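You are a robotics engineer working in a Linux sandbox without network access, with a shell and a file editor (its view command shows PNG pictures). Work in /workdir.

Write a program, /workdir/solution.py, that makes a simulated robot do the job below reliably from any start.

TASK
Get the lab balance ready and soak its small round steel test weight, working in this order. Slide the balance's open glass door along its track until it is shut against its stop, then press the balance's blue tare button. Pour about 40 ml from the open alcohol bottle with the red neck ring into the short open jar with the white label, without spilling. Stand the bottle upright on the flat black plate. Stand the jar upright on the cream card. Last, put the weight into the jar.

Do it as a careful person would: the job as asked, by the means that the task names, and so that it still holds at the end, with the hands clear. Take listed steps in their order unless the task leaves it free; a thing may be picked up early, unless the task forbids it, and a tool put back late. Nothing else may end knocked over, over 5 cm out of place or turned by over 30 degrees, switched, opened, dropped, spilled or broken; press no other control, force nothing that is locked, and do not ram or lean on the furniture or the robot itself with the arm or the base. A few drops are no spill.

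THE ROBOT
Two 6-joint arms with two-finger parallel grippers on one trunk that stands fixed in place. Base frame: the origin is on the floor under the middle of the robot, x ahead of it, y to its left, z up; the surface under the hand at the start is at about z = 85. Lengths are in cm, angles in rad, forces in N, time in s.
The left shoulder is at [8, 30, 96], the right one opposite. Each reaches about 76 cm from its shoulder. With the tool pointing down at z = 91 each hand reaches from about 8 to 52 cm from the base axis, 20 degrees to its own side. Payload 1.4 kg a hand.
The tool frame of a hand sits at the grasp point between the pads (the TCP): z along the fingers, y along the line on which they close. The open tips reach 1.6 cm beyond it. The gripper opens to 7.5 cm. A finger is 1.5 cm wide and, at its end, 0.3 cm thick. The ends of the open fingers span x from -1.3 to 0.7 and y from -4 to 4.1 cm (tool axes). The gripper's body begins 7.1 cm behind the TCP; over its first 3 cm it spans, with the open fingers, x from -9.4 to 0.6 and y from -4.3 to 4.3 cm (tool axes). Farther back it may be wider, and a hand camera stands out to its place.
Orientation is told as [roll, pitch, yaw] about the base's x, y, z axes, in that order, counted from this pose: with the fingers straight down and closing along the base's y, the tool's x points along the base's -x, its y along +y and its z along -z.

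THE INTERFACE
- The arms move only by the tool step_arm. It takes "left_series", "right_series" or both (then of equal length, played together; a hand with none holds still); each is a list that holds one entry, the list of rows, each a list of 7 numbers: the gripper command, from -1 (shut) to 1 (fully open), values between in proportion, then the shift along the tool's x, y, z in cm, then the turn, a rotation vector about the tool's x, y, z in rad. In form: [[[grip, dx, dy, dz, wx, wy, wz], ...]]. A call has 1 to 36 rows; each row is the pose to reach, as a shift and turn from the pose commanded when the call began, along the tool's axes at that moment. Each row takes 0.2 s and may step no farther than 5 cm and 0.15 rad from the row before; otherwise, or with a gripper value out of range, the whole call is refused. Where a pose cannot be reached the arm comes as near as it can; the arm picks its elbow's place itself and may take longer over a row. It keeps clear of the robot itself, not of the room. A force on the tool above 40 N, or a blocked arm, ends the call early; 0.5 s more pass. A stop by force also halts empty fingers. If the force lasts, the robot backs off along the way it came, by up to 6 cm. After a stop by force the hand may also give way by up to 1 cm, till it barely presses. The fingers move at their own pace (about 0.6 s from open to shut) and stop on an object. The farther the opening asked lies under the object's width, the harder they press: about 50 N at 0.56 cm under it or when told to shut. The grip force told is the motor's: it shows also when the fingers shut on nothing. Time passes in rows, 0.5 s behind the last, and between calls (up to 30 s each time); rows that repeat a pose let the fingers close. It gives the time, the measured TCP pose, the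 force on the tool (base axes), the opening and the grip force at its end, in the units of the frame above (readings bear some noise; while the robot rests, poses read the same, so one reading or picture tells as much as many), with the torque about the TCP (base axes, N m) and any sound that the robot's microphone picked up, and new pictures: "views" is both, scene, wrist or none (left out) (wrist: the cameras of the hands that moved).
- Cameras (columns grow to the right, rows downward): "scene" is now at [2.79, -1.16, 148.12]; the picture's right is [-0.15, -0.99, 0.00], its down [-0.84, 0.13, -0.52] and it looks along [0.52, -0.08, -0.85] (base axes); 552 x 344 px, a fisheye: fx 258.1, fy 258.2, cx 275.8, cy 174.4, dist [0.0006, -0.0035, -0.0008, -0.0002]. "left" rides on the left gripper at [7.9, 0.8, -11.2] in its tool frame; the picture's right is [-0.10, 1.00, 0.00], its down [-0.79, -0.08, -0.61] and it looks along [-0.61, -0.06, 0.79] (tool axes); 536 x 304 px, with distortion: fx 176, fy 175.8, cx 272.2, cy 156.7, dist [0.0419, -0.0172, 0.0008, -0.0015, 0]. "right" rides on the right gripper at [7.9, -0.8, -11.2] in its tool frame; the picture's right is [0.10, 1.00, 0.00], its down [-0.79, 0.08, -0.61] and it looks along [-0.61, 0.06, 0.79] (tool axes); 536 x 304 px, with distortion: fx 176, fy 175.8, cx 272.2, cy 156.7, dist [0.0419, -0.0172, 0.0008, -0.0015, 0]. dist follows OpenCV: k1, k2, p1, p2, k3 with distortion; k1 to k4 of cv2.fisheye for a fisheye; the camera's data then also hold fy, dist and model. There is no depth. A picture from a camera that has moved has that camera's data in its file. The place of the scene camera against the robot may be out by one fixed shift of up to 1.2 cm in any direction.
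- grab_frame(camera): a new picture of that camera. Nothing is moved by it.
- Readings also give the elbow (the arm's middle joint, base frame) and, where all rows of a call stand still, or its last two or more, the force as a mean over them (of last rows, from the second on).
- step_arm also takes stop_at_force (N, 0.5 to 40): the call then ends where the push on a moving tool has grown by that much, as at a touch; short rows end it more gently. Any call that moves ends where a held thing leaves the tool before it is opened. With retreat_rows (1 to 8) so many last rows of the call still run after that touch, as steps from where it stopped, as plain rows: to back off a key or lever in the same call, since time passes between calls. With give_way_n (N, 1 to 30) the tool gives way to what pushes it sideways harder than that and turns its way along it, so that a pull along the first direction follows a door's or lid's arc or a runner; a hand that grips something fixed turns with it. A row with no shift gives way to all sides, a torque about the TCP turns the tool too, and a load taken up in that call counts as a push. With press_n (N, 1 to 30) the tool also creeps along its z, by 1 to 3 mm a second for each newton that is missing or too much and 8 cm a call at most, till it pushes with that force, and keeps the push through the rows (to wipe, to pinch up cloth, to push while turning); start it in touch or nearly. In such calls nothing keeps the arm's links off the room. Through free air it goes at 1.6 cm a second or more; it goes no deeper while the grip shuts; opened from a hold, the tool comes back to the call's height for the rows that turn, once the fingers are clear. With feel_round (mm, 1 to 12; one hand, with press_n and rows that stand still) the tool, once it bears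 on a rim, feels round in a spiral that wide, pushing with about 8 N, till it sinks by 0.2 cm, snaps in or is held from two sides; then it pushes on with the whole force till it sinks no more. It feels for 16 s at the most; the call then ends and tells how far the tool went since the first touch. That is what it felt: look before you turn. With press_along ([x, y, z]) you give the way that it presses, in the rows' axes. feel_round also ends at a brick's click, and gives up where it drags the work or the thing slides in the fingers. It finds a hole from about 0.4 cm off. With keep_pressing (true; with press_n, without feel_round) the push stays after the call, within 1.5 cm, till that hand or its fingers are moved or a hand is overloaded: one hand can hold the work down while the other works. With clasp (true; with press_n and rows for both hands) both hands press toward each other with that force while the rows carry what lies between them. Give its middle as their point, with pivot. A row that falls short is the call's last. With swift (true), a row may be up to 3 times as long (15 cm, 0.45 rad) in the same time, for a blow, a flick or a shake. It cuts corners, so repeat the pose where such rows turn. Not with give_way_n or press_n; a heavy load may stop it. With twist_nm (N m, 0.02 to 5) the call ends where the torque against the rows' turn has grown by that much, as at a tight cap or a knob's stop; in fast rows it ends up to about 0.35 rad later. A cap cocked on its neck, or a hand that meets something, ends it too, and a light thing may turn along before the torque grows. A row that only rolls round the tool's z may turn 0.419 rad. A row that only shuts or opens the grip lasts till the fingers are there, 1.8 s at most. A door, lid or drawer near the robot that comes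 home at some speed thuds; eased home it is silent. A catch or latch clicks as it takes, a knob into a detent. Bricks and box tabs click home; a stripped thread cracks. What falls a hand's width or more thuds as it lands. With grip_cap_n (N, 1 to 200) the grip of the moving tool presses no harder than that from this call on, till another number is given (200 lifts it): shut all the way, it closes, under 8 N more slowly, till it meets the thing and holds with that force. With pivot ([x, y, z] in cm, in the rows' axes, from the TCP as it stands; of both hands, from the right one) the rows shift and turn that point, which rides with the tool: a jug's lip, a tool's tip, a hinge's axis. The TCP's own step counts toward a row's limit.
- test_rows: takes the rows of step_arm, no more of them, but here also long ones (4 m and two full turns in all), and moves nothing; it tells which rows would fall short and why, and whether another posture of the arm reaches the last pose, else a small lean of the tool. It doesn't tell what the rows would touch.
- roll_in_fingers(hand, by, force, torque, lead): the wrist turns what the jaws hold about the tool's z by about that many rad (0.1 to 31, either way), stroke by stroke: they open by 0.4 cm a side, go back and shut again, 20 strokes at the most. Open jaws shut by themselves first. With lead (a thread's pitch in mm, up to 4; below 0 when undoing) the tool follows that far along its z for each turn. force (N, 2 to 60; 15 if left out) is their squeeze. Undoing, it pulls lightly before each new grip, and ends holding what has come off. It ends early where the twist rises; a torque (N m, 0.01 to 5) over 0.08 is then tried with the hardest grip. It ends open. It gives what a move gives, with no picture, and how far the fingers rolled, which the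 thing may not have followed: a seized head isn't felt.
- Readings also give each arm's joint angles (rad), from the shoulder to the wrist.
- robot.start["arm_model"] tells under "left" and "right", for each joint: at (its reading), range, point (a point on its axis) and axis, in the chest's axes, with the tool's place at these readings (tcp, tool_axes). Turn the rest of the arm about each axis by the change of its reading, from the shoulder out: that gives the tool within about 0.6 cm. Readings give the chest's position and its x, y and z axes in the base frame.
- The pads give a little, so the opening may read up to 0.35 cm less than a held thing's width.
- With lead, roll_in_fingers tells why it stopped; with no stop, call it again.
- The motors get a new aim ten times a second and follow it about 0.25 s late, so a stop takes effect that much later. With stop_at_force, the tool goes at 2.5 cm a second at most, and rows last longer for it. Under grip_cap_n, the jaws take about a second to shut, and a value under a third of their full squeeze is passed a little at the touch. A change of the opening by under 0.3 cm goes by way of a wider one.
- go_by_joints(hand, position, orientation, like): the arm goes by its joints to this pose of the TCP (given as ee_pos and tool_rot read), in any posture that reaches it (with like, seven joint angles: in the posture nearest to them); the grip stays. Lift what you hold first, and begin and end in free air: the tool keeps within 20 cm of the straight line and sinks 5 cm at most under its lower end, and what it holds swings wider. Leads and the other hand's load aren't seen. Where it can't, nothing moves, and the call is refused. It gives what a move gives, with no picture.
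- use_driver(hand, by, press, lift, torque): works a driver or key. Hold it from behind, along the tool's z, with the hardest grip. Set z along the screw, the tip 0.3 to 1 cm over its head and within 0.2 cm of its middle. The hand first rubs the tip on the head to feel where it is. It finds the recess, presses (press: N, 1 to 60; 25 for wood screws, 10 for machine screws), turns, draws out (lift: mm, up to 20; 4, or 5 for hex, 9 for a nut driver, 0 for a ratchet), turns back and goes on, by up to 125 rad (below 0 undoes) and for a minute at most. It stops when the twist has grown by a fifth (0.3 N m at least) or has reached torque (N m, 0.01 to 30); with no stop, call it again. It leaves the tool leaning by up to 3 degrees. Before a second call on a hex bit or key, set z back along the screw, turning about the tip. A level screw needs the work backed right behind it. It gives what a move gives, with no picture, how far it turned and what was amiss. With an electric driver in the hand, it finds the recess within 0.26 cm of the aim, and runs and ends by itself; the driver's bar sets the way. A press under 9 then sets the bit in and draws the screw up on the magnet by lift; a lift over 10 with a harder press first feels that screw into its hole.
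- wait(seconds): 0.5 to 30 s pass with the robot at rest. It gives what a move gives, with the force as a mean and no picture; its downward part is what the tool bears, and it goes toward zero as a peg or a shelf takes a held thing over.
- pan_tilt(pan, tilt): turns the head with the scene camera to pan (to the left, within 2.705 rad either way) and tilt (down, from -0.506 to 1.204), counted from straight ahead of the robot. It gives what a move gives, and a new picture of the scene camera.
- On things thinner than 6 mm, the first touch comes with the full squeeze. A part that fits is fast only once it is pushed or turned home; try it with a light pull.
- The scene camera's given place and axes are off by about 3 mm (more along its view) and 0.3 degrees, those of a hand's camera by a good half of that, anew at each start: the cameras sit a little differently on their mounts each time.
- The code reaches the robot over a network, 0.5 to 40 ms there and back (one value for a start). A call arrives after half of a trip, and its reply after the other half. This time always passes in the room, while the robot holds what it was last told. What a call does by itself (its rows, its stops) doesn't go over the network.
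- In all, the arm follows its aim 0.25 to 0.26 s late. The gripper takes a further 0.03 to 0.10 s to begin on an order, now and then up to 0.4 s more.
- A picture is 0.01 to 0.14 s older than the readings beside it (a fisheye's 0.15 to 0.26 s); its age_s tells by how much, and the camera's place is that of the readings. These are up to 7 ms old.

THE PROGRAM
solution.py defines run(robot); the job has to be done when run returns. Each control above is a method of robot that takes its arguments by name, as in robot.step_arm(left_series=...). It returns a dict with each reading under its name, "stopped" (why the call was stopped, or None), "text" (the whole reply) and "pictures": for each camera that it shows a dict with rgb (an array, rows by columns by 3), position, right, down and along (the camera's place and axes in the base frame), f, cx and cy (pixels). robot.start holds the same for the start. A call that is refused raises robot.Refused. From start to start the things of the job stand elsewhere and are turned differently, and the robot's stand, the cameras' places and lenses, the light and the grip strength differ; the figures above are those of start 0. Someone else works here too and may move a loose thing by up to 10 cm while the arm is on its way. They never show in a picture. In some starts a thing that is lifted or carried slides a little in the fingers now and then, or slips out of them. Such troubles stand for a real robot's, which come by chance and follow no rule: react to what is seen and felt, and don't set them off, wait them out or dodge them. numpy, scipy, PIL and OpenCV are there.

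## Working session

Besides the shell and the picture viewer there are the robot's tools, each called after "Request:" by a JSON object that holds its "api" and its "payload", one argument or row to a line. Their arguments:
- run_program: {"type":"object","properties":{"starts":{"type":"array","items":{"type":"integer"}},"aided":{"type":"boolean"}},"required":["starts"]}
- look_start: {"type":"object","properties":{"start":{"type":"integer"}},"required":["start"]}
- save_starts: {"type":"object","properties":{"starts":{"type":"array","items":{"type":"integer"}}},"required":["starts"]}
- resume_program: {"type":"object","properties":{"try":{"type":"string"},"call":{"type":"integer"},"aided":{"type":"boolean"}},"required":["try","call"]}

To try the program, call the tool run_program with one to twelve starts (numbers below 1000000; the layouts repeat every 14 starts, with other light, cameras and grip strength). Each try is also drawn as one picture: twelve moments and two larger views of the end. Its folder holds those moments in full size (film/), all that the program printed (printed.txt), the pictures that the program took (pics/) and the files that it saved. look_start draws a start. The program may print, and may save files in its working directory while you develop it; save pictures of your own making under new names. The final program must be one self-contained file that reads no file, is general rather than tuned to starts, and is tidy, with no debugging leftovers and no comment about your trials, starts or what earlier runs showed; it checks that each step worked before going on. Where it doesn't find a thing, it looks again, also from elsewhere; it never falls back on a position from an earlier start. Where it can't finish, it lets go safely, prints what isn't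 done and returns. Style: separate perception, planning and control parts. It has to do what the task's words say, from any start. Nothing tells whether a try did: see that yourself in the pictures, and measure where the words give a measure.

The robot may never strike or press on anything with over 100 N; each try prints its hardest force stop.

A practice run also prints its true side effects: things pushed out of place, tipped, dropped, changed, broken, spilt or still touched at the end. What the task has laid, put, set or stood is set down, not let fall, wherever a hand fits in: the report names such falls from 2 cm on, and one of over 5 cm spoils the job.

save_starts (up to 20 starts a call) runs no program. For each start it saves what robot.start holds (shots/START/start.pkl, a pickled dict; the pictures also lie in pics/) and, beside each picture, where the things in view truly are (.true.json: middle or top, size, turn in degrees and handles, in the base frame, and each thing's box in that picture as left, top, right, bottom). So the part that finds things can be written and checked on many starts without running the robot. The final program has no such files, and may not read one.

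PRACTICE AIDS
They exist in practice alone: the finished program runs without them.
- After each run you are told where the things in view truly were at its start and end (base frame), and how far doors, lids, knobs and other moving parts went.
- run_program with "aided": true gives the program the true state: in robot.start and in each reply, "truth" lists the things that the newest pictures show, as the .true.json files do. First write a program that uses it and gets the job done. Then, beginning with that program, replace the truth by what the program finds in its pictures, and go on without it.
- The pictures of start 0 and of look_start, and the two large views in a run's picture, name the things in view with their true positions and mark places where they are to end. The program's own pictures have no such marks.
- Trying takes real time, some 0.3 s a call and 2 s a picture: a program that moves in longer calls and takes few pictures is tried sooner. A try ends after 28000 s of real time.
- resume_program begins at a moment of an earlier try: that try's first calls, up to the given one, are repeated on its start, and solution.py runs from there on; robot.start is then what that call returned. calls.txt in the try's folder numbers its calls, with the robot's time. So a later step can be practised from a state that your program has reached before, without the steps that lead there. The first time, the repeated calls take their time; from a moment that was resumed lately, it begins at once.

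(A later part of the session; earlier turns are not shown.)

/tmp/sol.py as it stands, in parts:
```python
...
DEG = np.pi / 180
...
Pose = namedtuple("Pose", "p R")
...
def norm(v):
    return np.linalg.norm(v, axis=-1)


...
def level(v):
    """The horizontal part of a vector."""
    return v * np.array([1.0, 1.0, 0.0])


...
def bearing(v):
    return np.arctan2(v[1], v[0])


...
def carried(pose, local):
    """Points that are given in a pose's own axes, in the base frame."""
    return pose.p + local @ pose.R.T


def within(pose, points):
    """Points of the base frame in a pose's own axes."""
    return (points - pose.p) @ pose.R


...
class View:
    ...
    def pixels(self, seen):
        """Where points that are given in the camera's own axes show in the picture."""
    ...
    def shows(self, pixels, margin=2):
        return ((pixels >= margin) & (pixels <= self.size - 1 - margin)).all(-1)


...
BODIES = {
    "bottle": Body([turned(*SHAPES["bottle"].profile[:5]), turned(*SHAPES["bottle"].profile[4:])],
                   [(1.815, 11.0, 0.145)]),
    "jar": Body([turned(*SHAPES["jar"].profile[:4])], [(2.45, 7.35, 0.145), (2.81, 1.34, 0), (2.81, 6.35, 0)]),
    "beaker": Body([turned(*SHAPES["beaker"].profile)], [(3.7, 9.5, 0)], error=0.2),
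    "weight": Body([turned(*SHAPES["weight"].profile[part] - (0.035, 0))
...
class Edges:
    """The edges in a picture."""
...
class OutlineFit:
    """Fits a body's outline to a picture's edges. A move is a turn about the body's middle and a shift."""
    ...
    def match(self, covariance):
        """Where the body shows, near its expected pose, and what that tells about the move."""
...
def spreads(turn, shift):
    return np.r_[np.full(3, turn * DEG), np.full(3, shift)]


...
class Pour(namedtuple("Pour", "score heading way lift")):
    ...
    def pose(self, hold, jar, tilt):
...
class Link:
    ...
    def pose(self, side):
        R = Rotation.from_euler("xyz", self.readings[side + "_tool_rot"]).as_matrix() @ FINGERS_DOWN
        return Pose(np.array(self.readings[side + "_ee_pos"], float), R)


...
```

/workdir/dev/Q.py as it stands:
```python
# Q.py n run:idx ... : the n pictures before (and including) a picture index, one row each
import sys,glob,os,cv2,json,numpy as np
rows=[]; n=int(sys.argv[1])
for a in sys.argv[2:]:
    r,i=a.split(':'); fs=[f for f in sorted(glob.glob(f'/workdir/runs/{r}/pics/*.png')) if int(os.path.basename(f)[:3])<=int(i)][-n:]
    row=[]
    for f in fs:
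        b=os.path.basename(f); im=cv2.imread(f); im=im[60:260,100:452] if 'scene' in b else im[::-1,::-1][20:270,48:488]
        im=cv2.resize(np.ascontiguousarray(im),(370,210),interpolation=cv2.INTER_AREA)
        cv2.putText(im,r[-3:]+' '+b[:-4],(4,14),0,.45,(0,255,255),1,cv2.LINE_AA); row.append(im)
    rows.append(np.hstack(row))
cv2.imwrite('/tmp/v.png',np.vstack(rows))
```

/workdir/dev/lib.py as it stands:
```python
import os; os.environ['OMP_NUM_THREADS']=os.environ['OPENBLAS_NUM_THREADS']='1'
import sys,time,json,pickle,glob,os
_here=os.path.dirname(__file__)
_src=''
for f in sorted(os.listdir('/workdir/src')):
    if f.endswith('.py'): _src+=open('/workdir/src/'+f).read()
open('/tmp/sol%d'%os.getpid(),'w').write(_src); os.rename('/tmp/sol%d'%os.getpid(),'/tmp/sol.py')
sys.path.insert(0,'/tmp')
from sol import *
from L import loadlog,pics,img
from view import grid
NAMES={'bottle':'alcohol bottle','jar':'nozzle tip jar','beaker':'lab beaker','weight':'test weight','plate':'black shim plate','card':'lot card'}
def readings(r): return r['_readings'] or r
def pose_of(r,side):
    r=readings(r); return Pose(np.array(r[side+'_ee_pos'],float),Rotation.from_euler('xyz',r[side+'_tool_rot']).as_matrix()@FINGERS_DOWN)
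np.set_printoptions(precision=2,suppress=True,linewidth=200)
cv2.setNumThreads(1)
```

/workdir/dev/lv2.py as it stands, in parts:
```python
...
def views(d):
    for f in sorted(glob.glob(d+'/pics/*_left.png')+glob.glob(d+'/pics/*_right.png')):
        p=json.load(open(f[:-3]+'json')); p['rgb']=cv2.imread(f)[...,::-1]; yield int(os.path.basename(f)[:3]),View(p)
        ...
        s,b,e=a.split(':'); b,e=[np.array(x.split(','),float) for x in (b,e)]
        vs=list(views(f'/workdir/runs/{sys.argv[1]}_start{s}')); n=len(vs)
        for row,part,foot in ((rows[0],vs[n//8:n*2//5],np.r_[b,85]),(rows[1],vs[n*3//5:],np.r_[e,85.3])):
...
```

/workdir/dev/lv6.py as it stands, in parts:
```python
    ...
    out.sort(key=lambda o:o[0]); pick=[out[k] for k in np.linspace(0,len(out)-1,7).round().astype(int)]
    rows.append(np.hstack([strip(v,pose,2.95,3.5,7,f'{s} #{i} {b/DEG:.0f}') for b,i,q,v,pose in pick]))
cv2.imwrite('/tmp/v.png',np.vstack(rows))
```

View /tmp/v1.png

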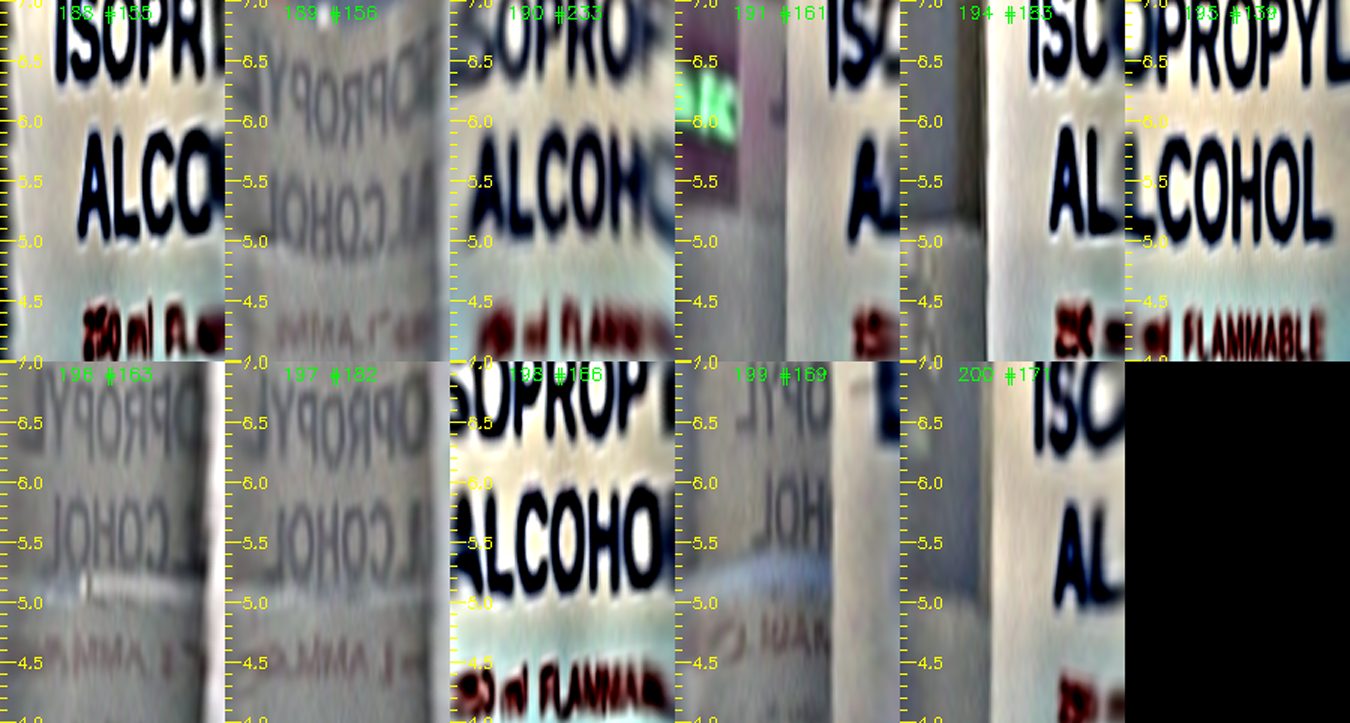

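View /workdir/runs/043_start190/film.png

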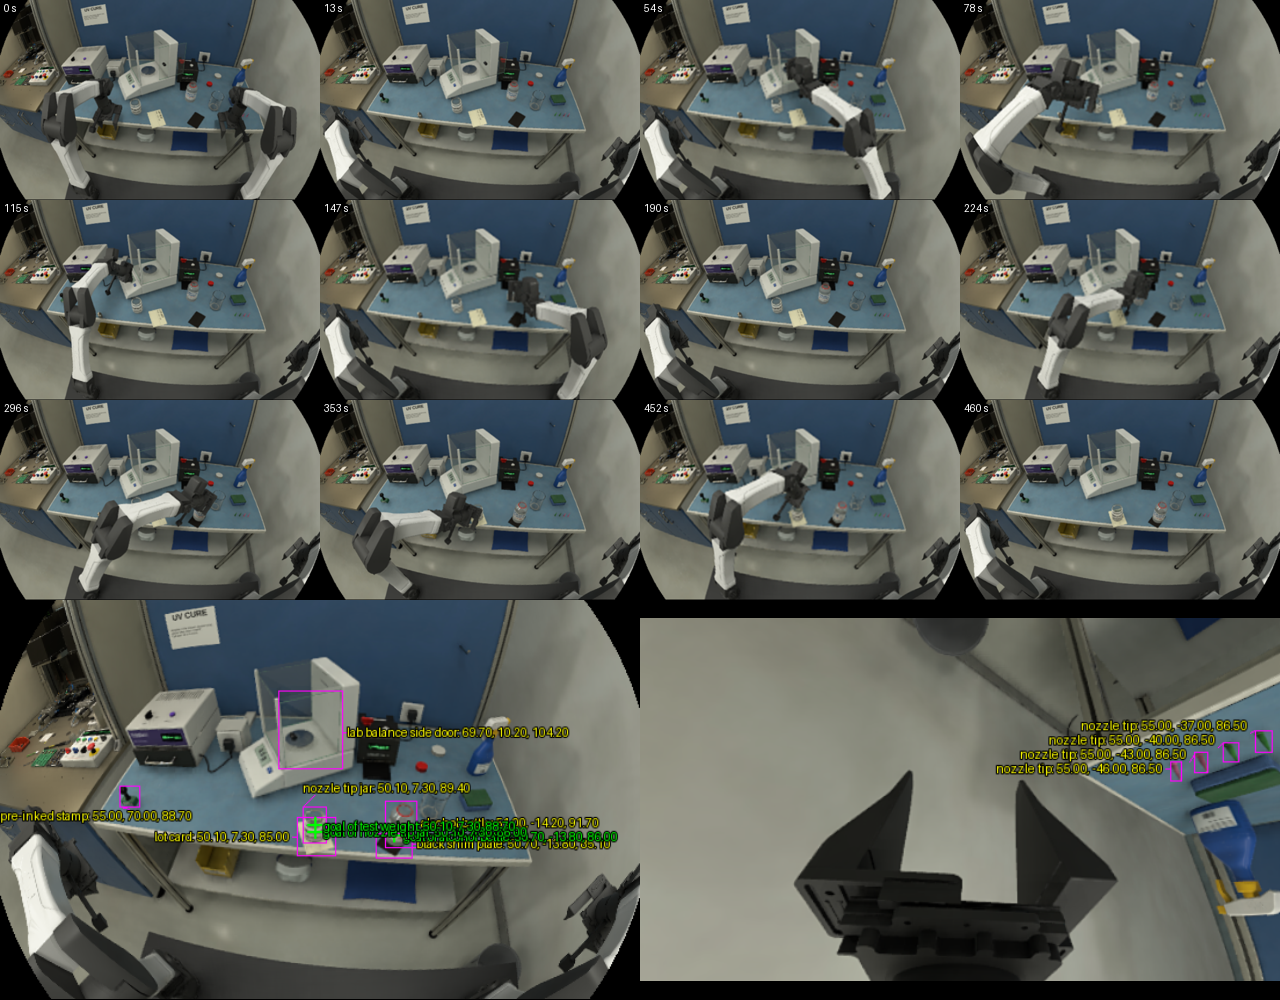

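```bash
cd /workdir/dev; python3 lv6.py 043 188:57.1,-17.3 190:51.0,-14.2 193:49.2,-12.9 195:32.5,-49.6 198:56.3,-25.6; cp /tmp/v.png /tmp/v1.png; python3 Q.py 5 043_start190:110 043_start190:138 043_start193:212 043_start190:346 043_start200:279 043_start189:257
```

```text
(no output)
```

View /tmp/v1.png

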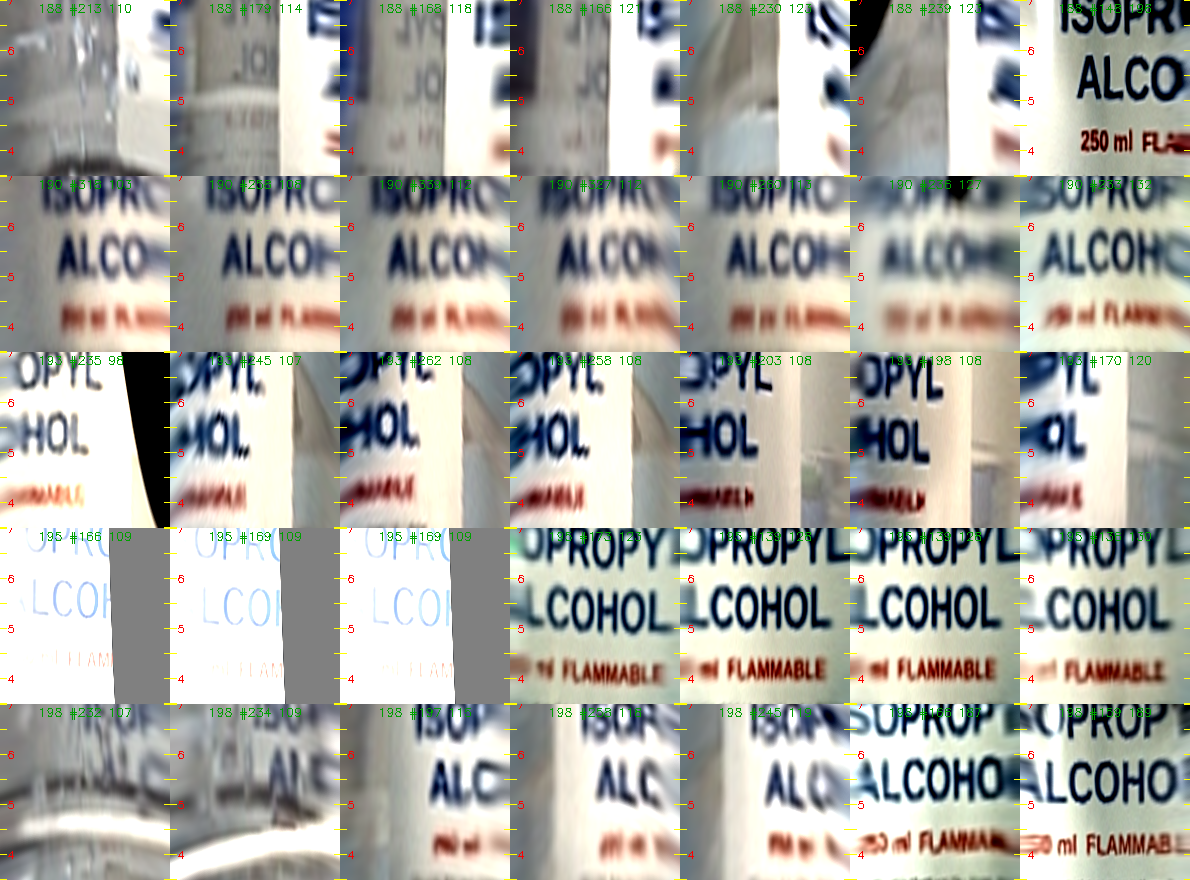

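View /tmp/v.png

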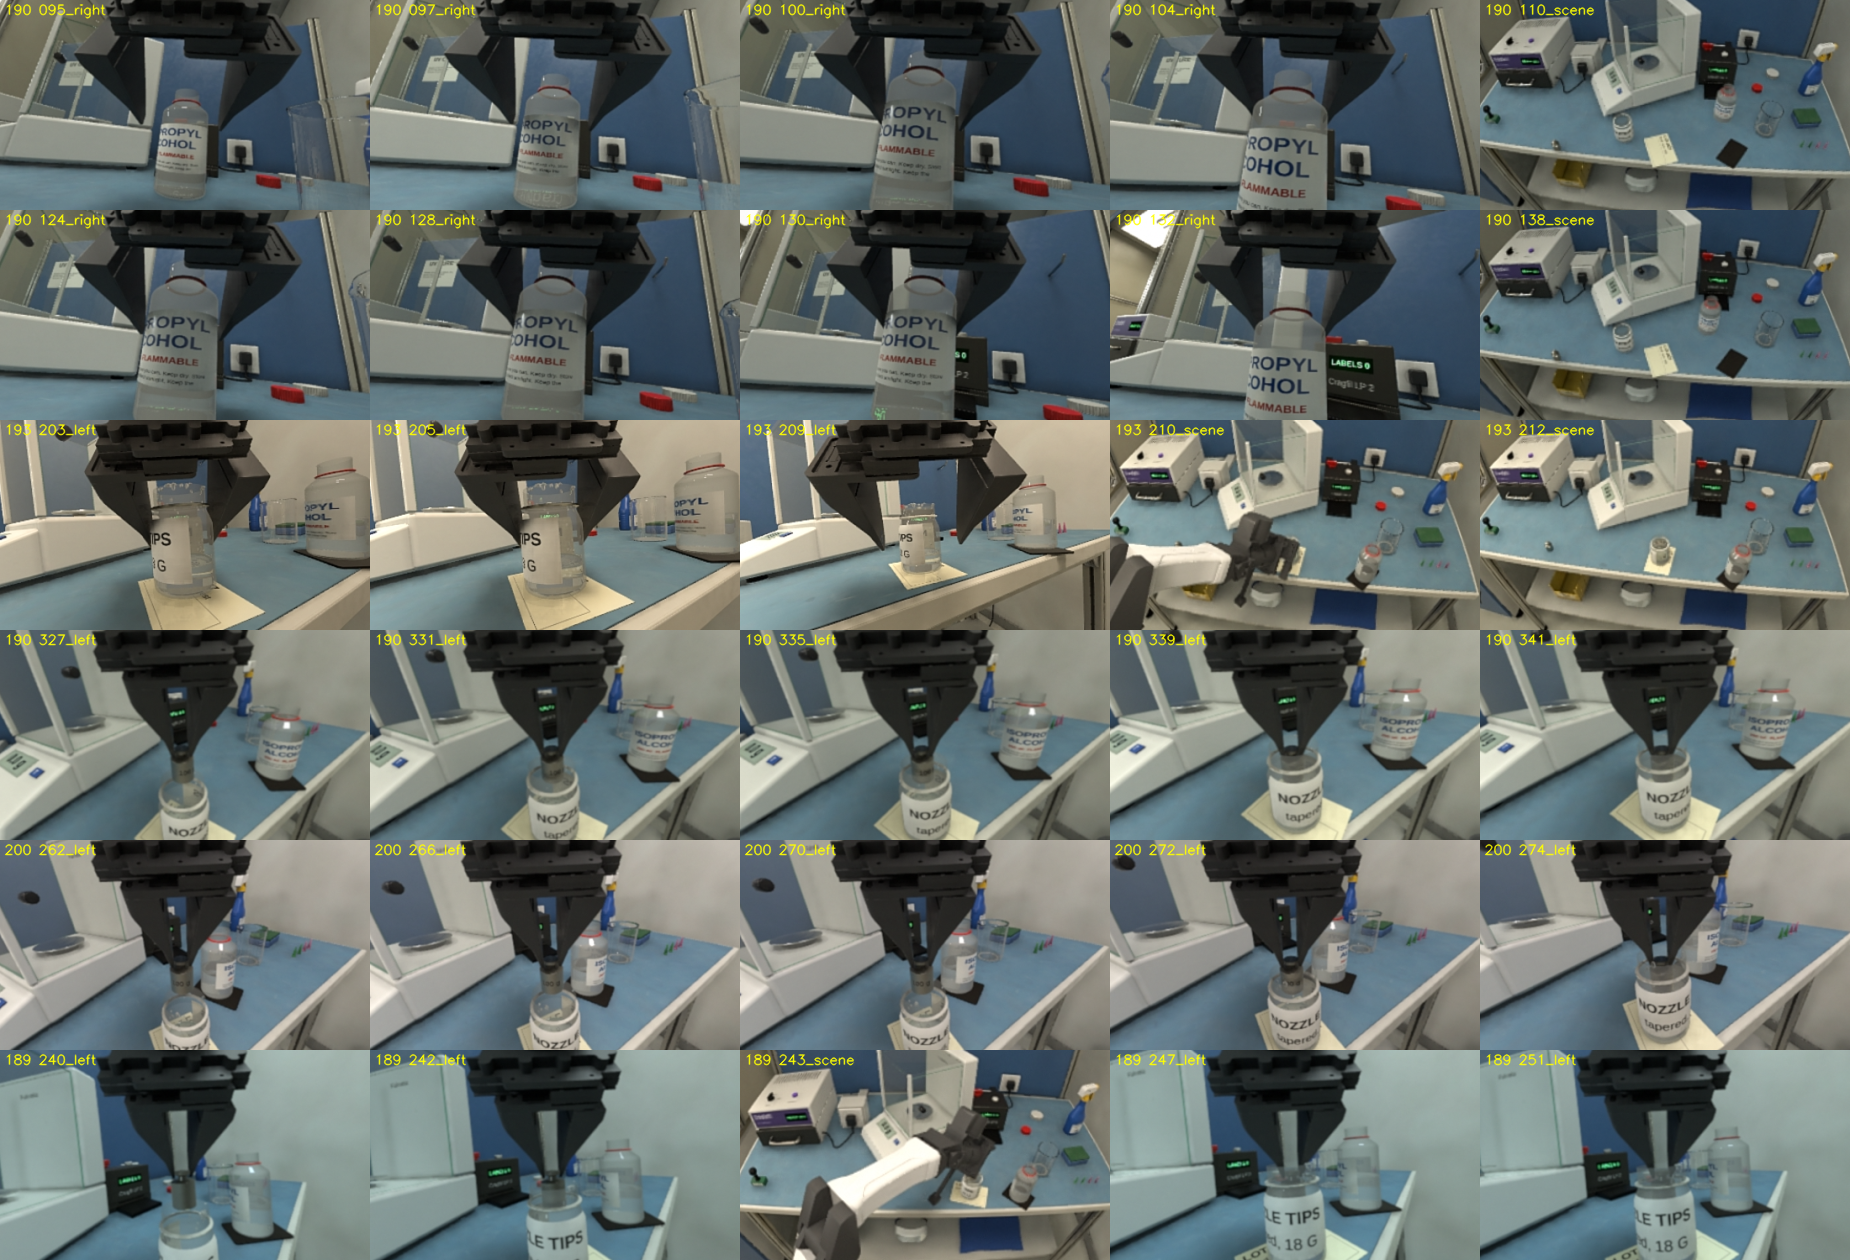

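```bash
cd /workdir/dev; cat > lv7.py <<'EOF'
# lv7.py RUN start:first:x,y:x,y ... : views of the jar (at its start place or on the card) after picture `first`
from lv2 import *
def strip(view,pose,r,lo,hi,label):
    cam=view.pose; e=within(pose,cam.p); a0=bearing(e); half=np.arccos(r/norm(level(e)))*.98; st=.02
    A,Z=np.meshgrid(a0+np.linspace(-half,half,200),np.arange(hi,lo-.001,-st))
    px=view.pixels(within(cam,carried(pose,np.stack([r*np.cos(A),r*np.sin(A),Z],-1))))
    im=cv2.remap(np.float32(view.rgb[...,::-1]),np.float32(px),None,cv2.INTER_CUBIC)
    im=np.uint8(np.clip(128+2.0*(im-np.percentile(im,35,axis=(0,1))),0,255))
    for z in np.arange(lo,hi+.01,.5):
        y=int(round((hi-z)/st)); cv2.line(im,(0,y),(6,y),(0,255,255),1); cv2.line(im,(194,y),(200,y),(0,255,255),1)
        if z==int(z): cv2.putText(im,'%d'%z,(7,y+4),0,.35,(0,0,255),1)
    cv2.putText(im,label,(38,12),0,.4,(0,160,0),1); return im
rows=[]
for a in sys.argv[2:]:
    s,first,last,*es=a.split(':'); d=f'/workdir/runs/{sys.argv[1]}_start{s}'; out=[]
    for i,v in views(d):
        for e in es if int(first)<i<int(last) else []:
            foot=np.r_[np.array(e.split(','),float),85]
            if not 12<norm(v.pose.p-foot)<36 or not v.shows(v.pixels(within(v.pose,foot+np.array([[0,0,0],[0,0,8.]]))),4).all(): continue
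            m=OutlineFit(Edges(v),v.pose,BODIES['jar'],Pose(foot,np.eye(3)),lambda p:np.zeros(len(p),bool)).match(np.diag(spreads(3,1.5)**2))
            if m.pose.R[2,2]>.99 and m.quality>.55: out.append((bearing(v.pose.p-foot)%(2*np.pi),i,m.quality,v,m.pose))
    pick=[out[k] for k in np.linspace(0,len(out)-1,8).round().astype(int)]
    rows.append(np.hstack([strip(v,pose,2.7,0,4,f'{s} #{i} {b/DEG:.0f}') for b,i,q,v,pose in pick]))
cv2.imwrite('/tmp/v.png',np.vstack(rows))
EOF
python3 lv7.py 043 190:200:290:53.9,18.6:50.1,7.3 195:105:200:53.8,-30.8:40.1,-39.6 198:128:230:51.5,14.0:50.2,-4.3 193:126:225:51.0,25.3:52.1,9.5 197:145:240:58.0,14.0:48.7,9.4
```

```text
(no output)
```

View /tmp/v.png

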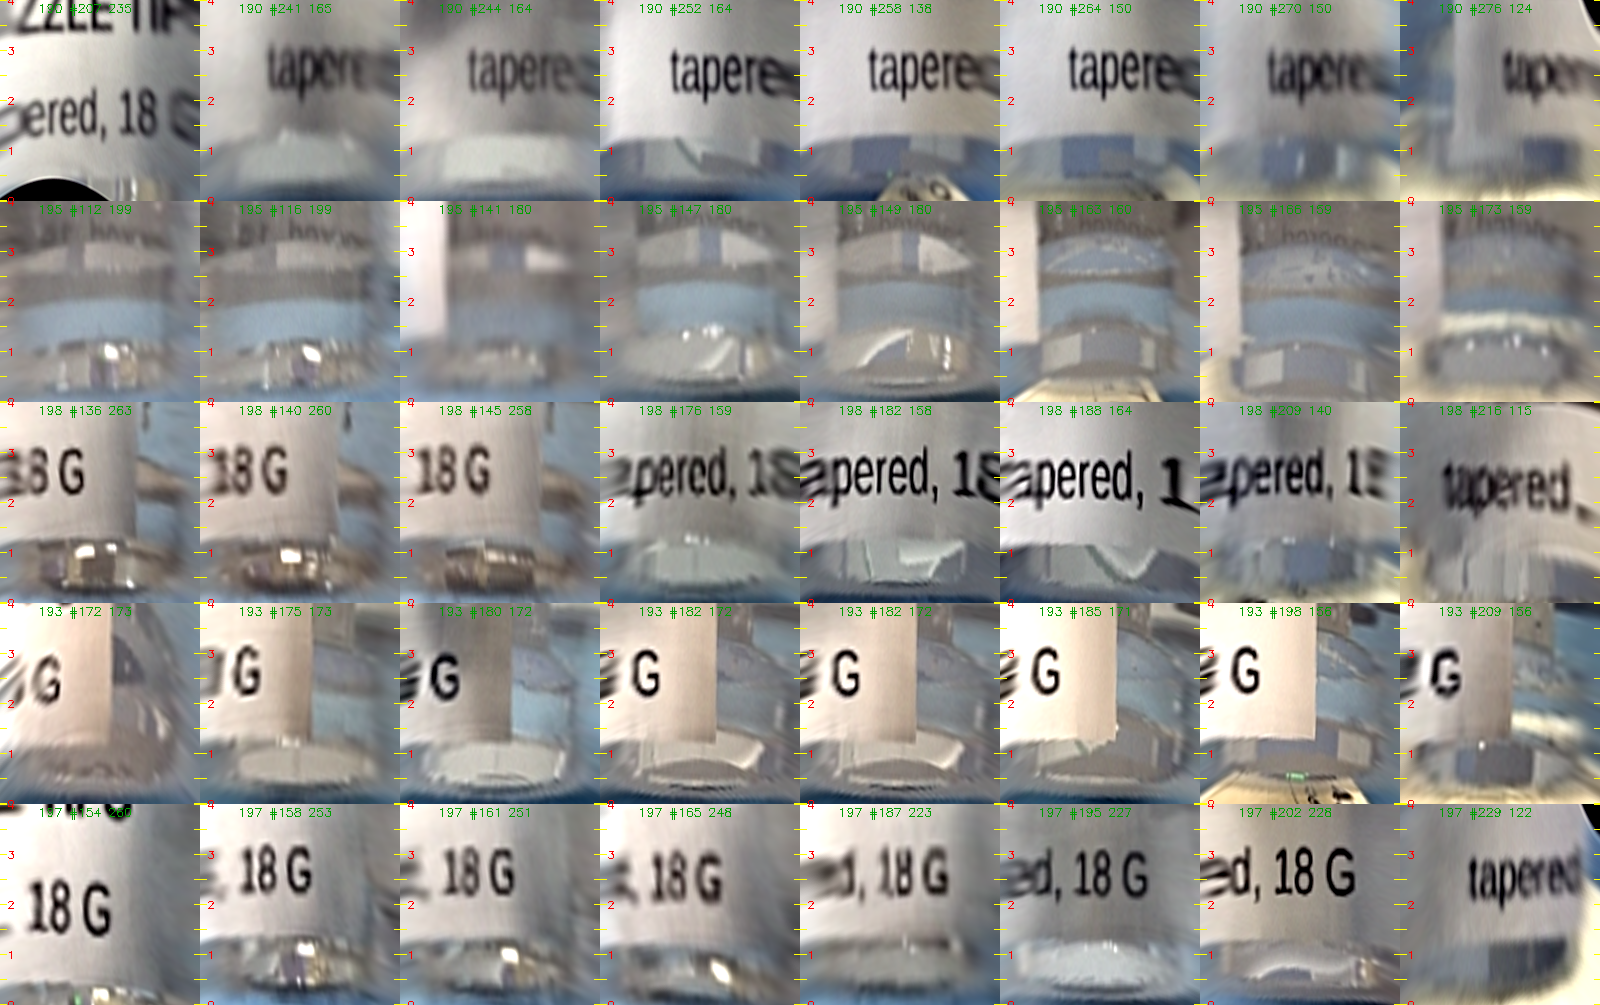

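```bash
cd /workdir; cmp solution.py runs/043_start200/solution.py && cmp solution.py dev/final_043.py && echo "solution.py is the tested file"; grep -l "Stopped" runs/0{28,31,32,34,36,41,42,43}_*/printed.txt
```

```text
solution.py is the tested file
runs/034_start140/printed.txt
runs/036_start154/printed.txt
```

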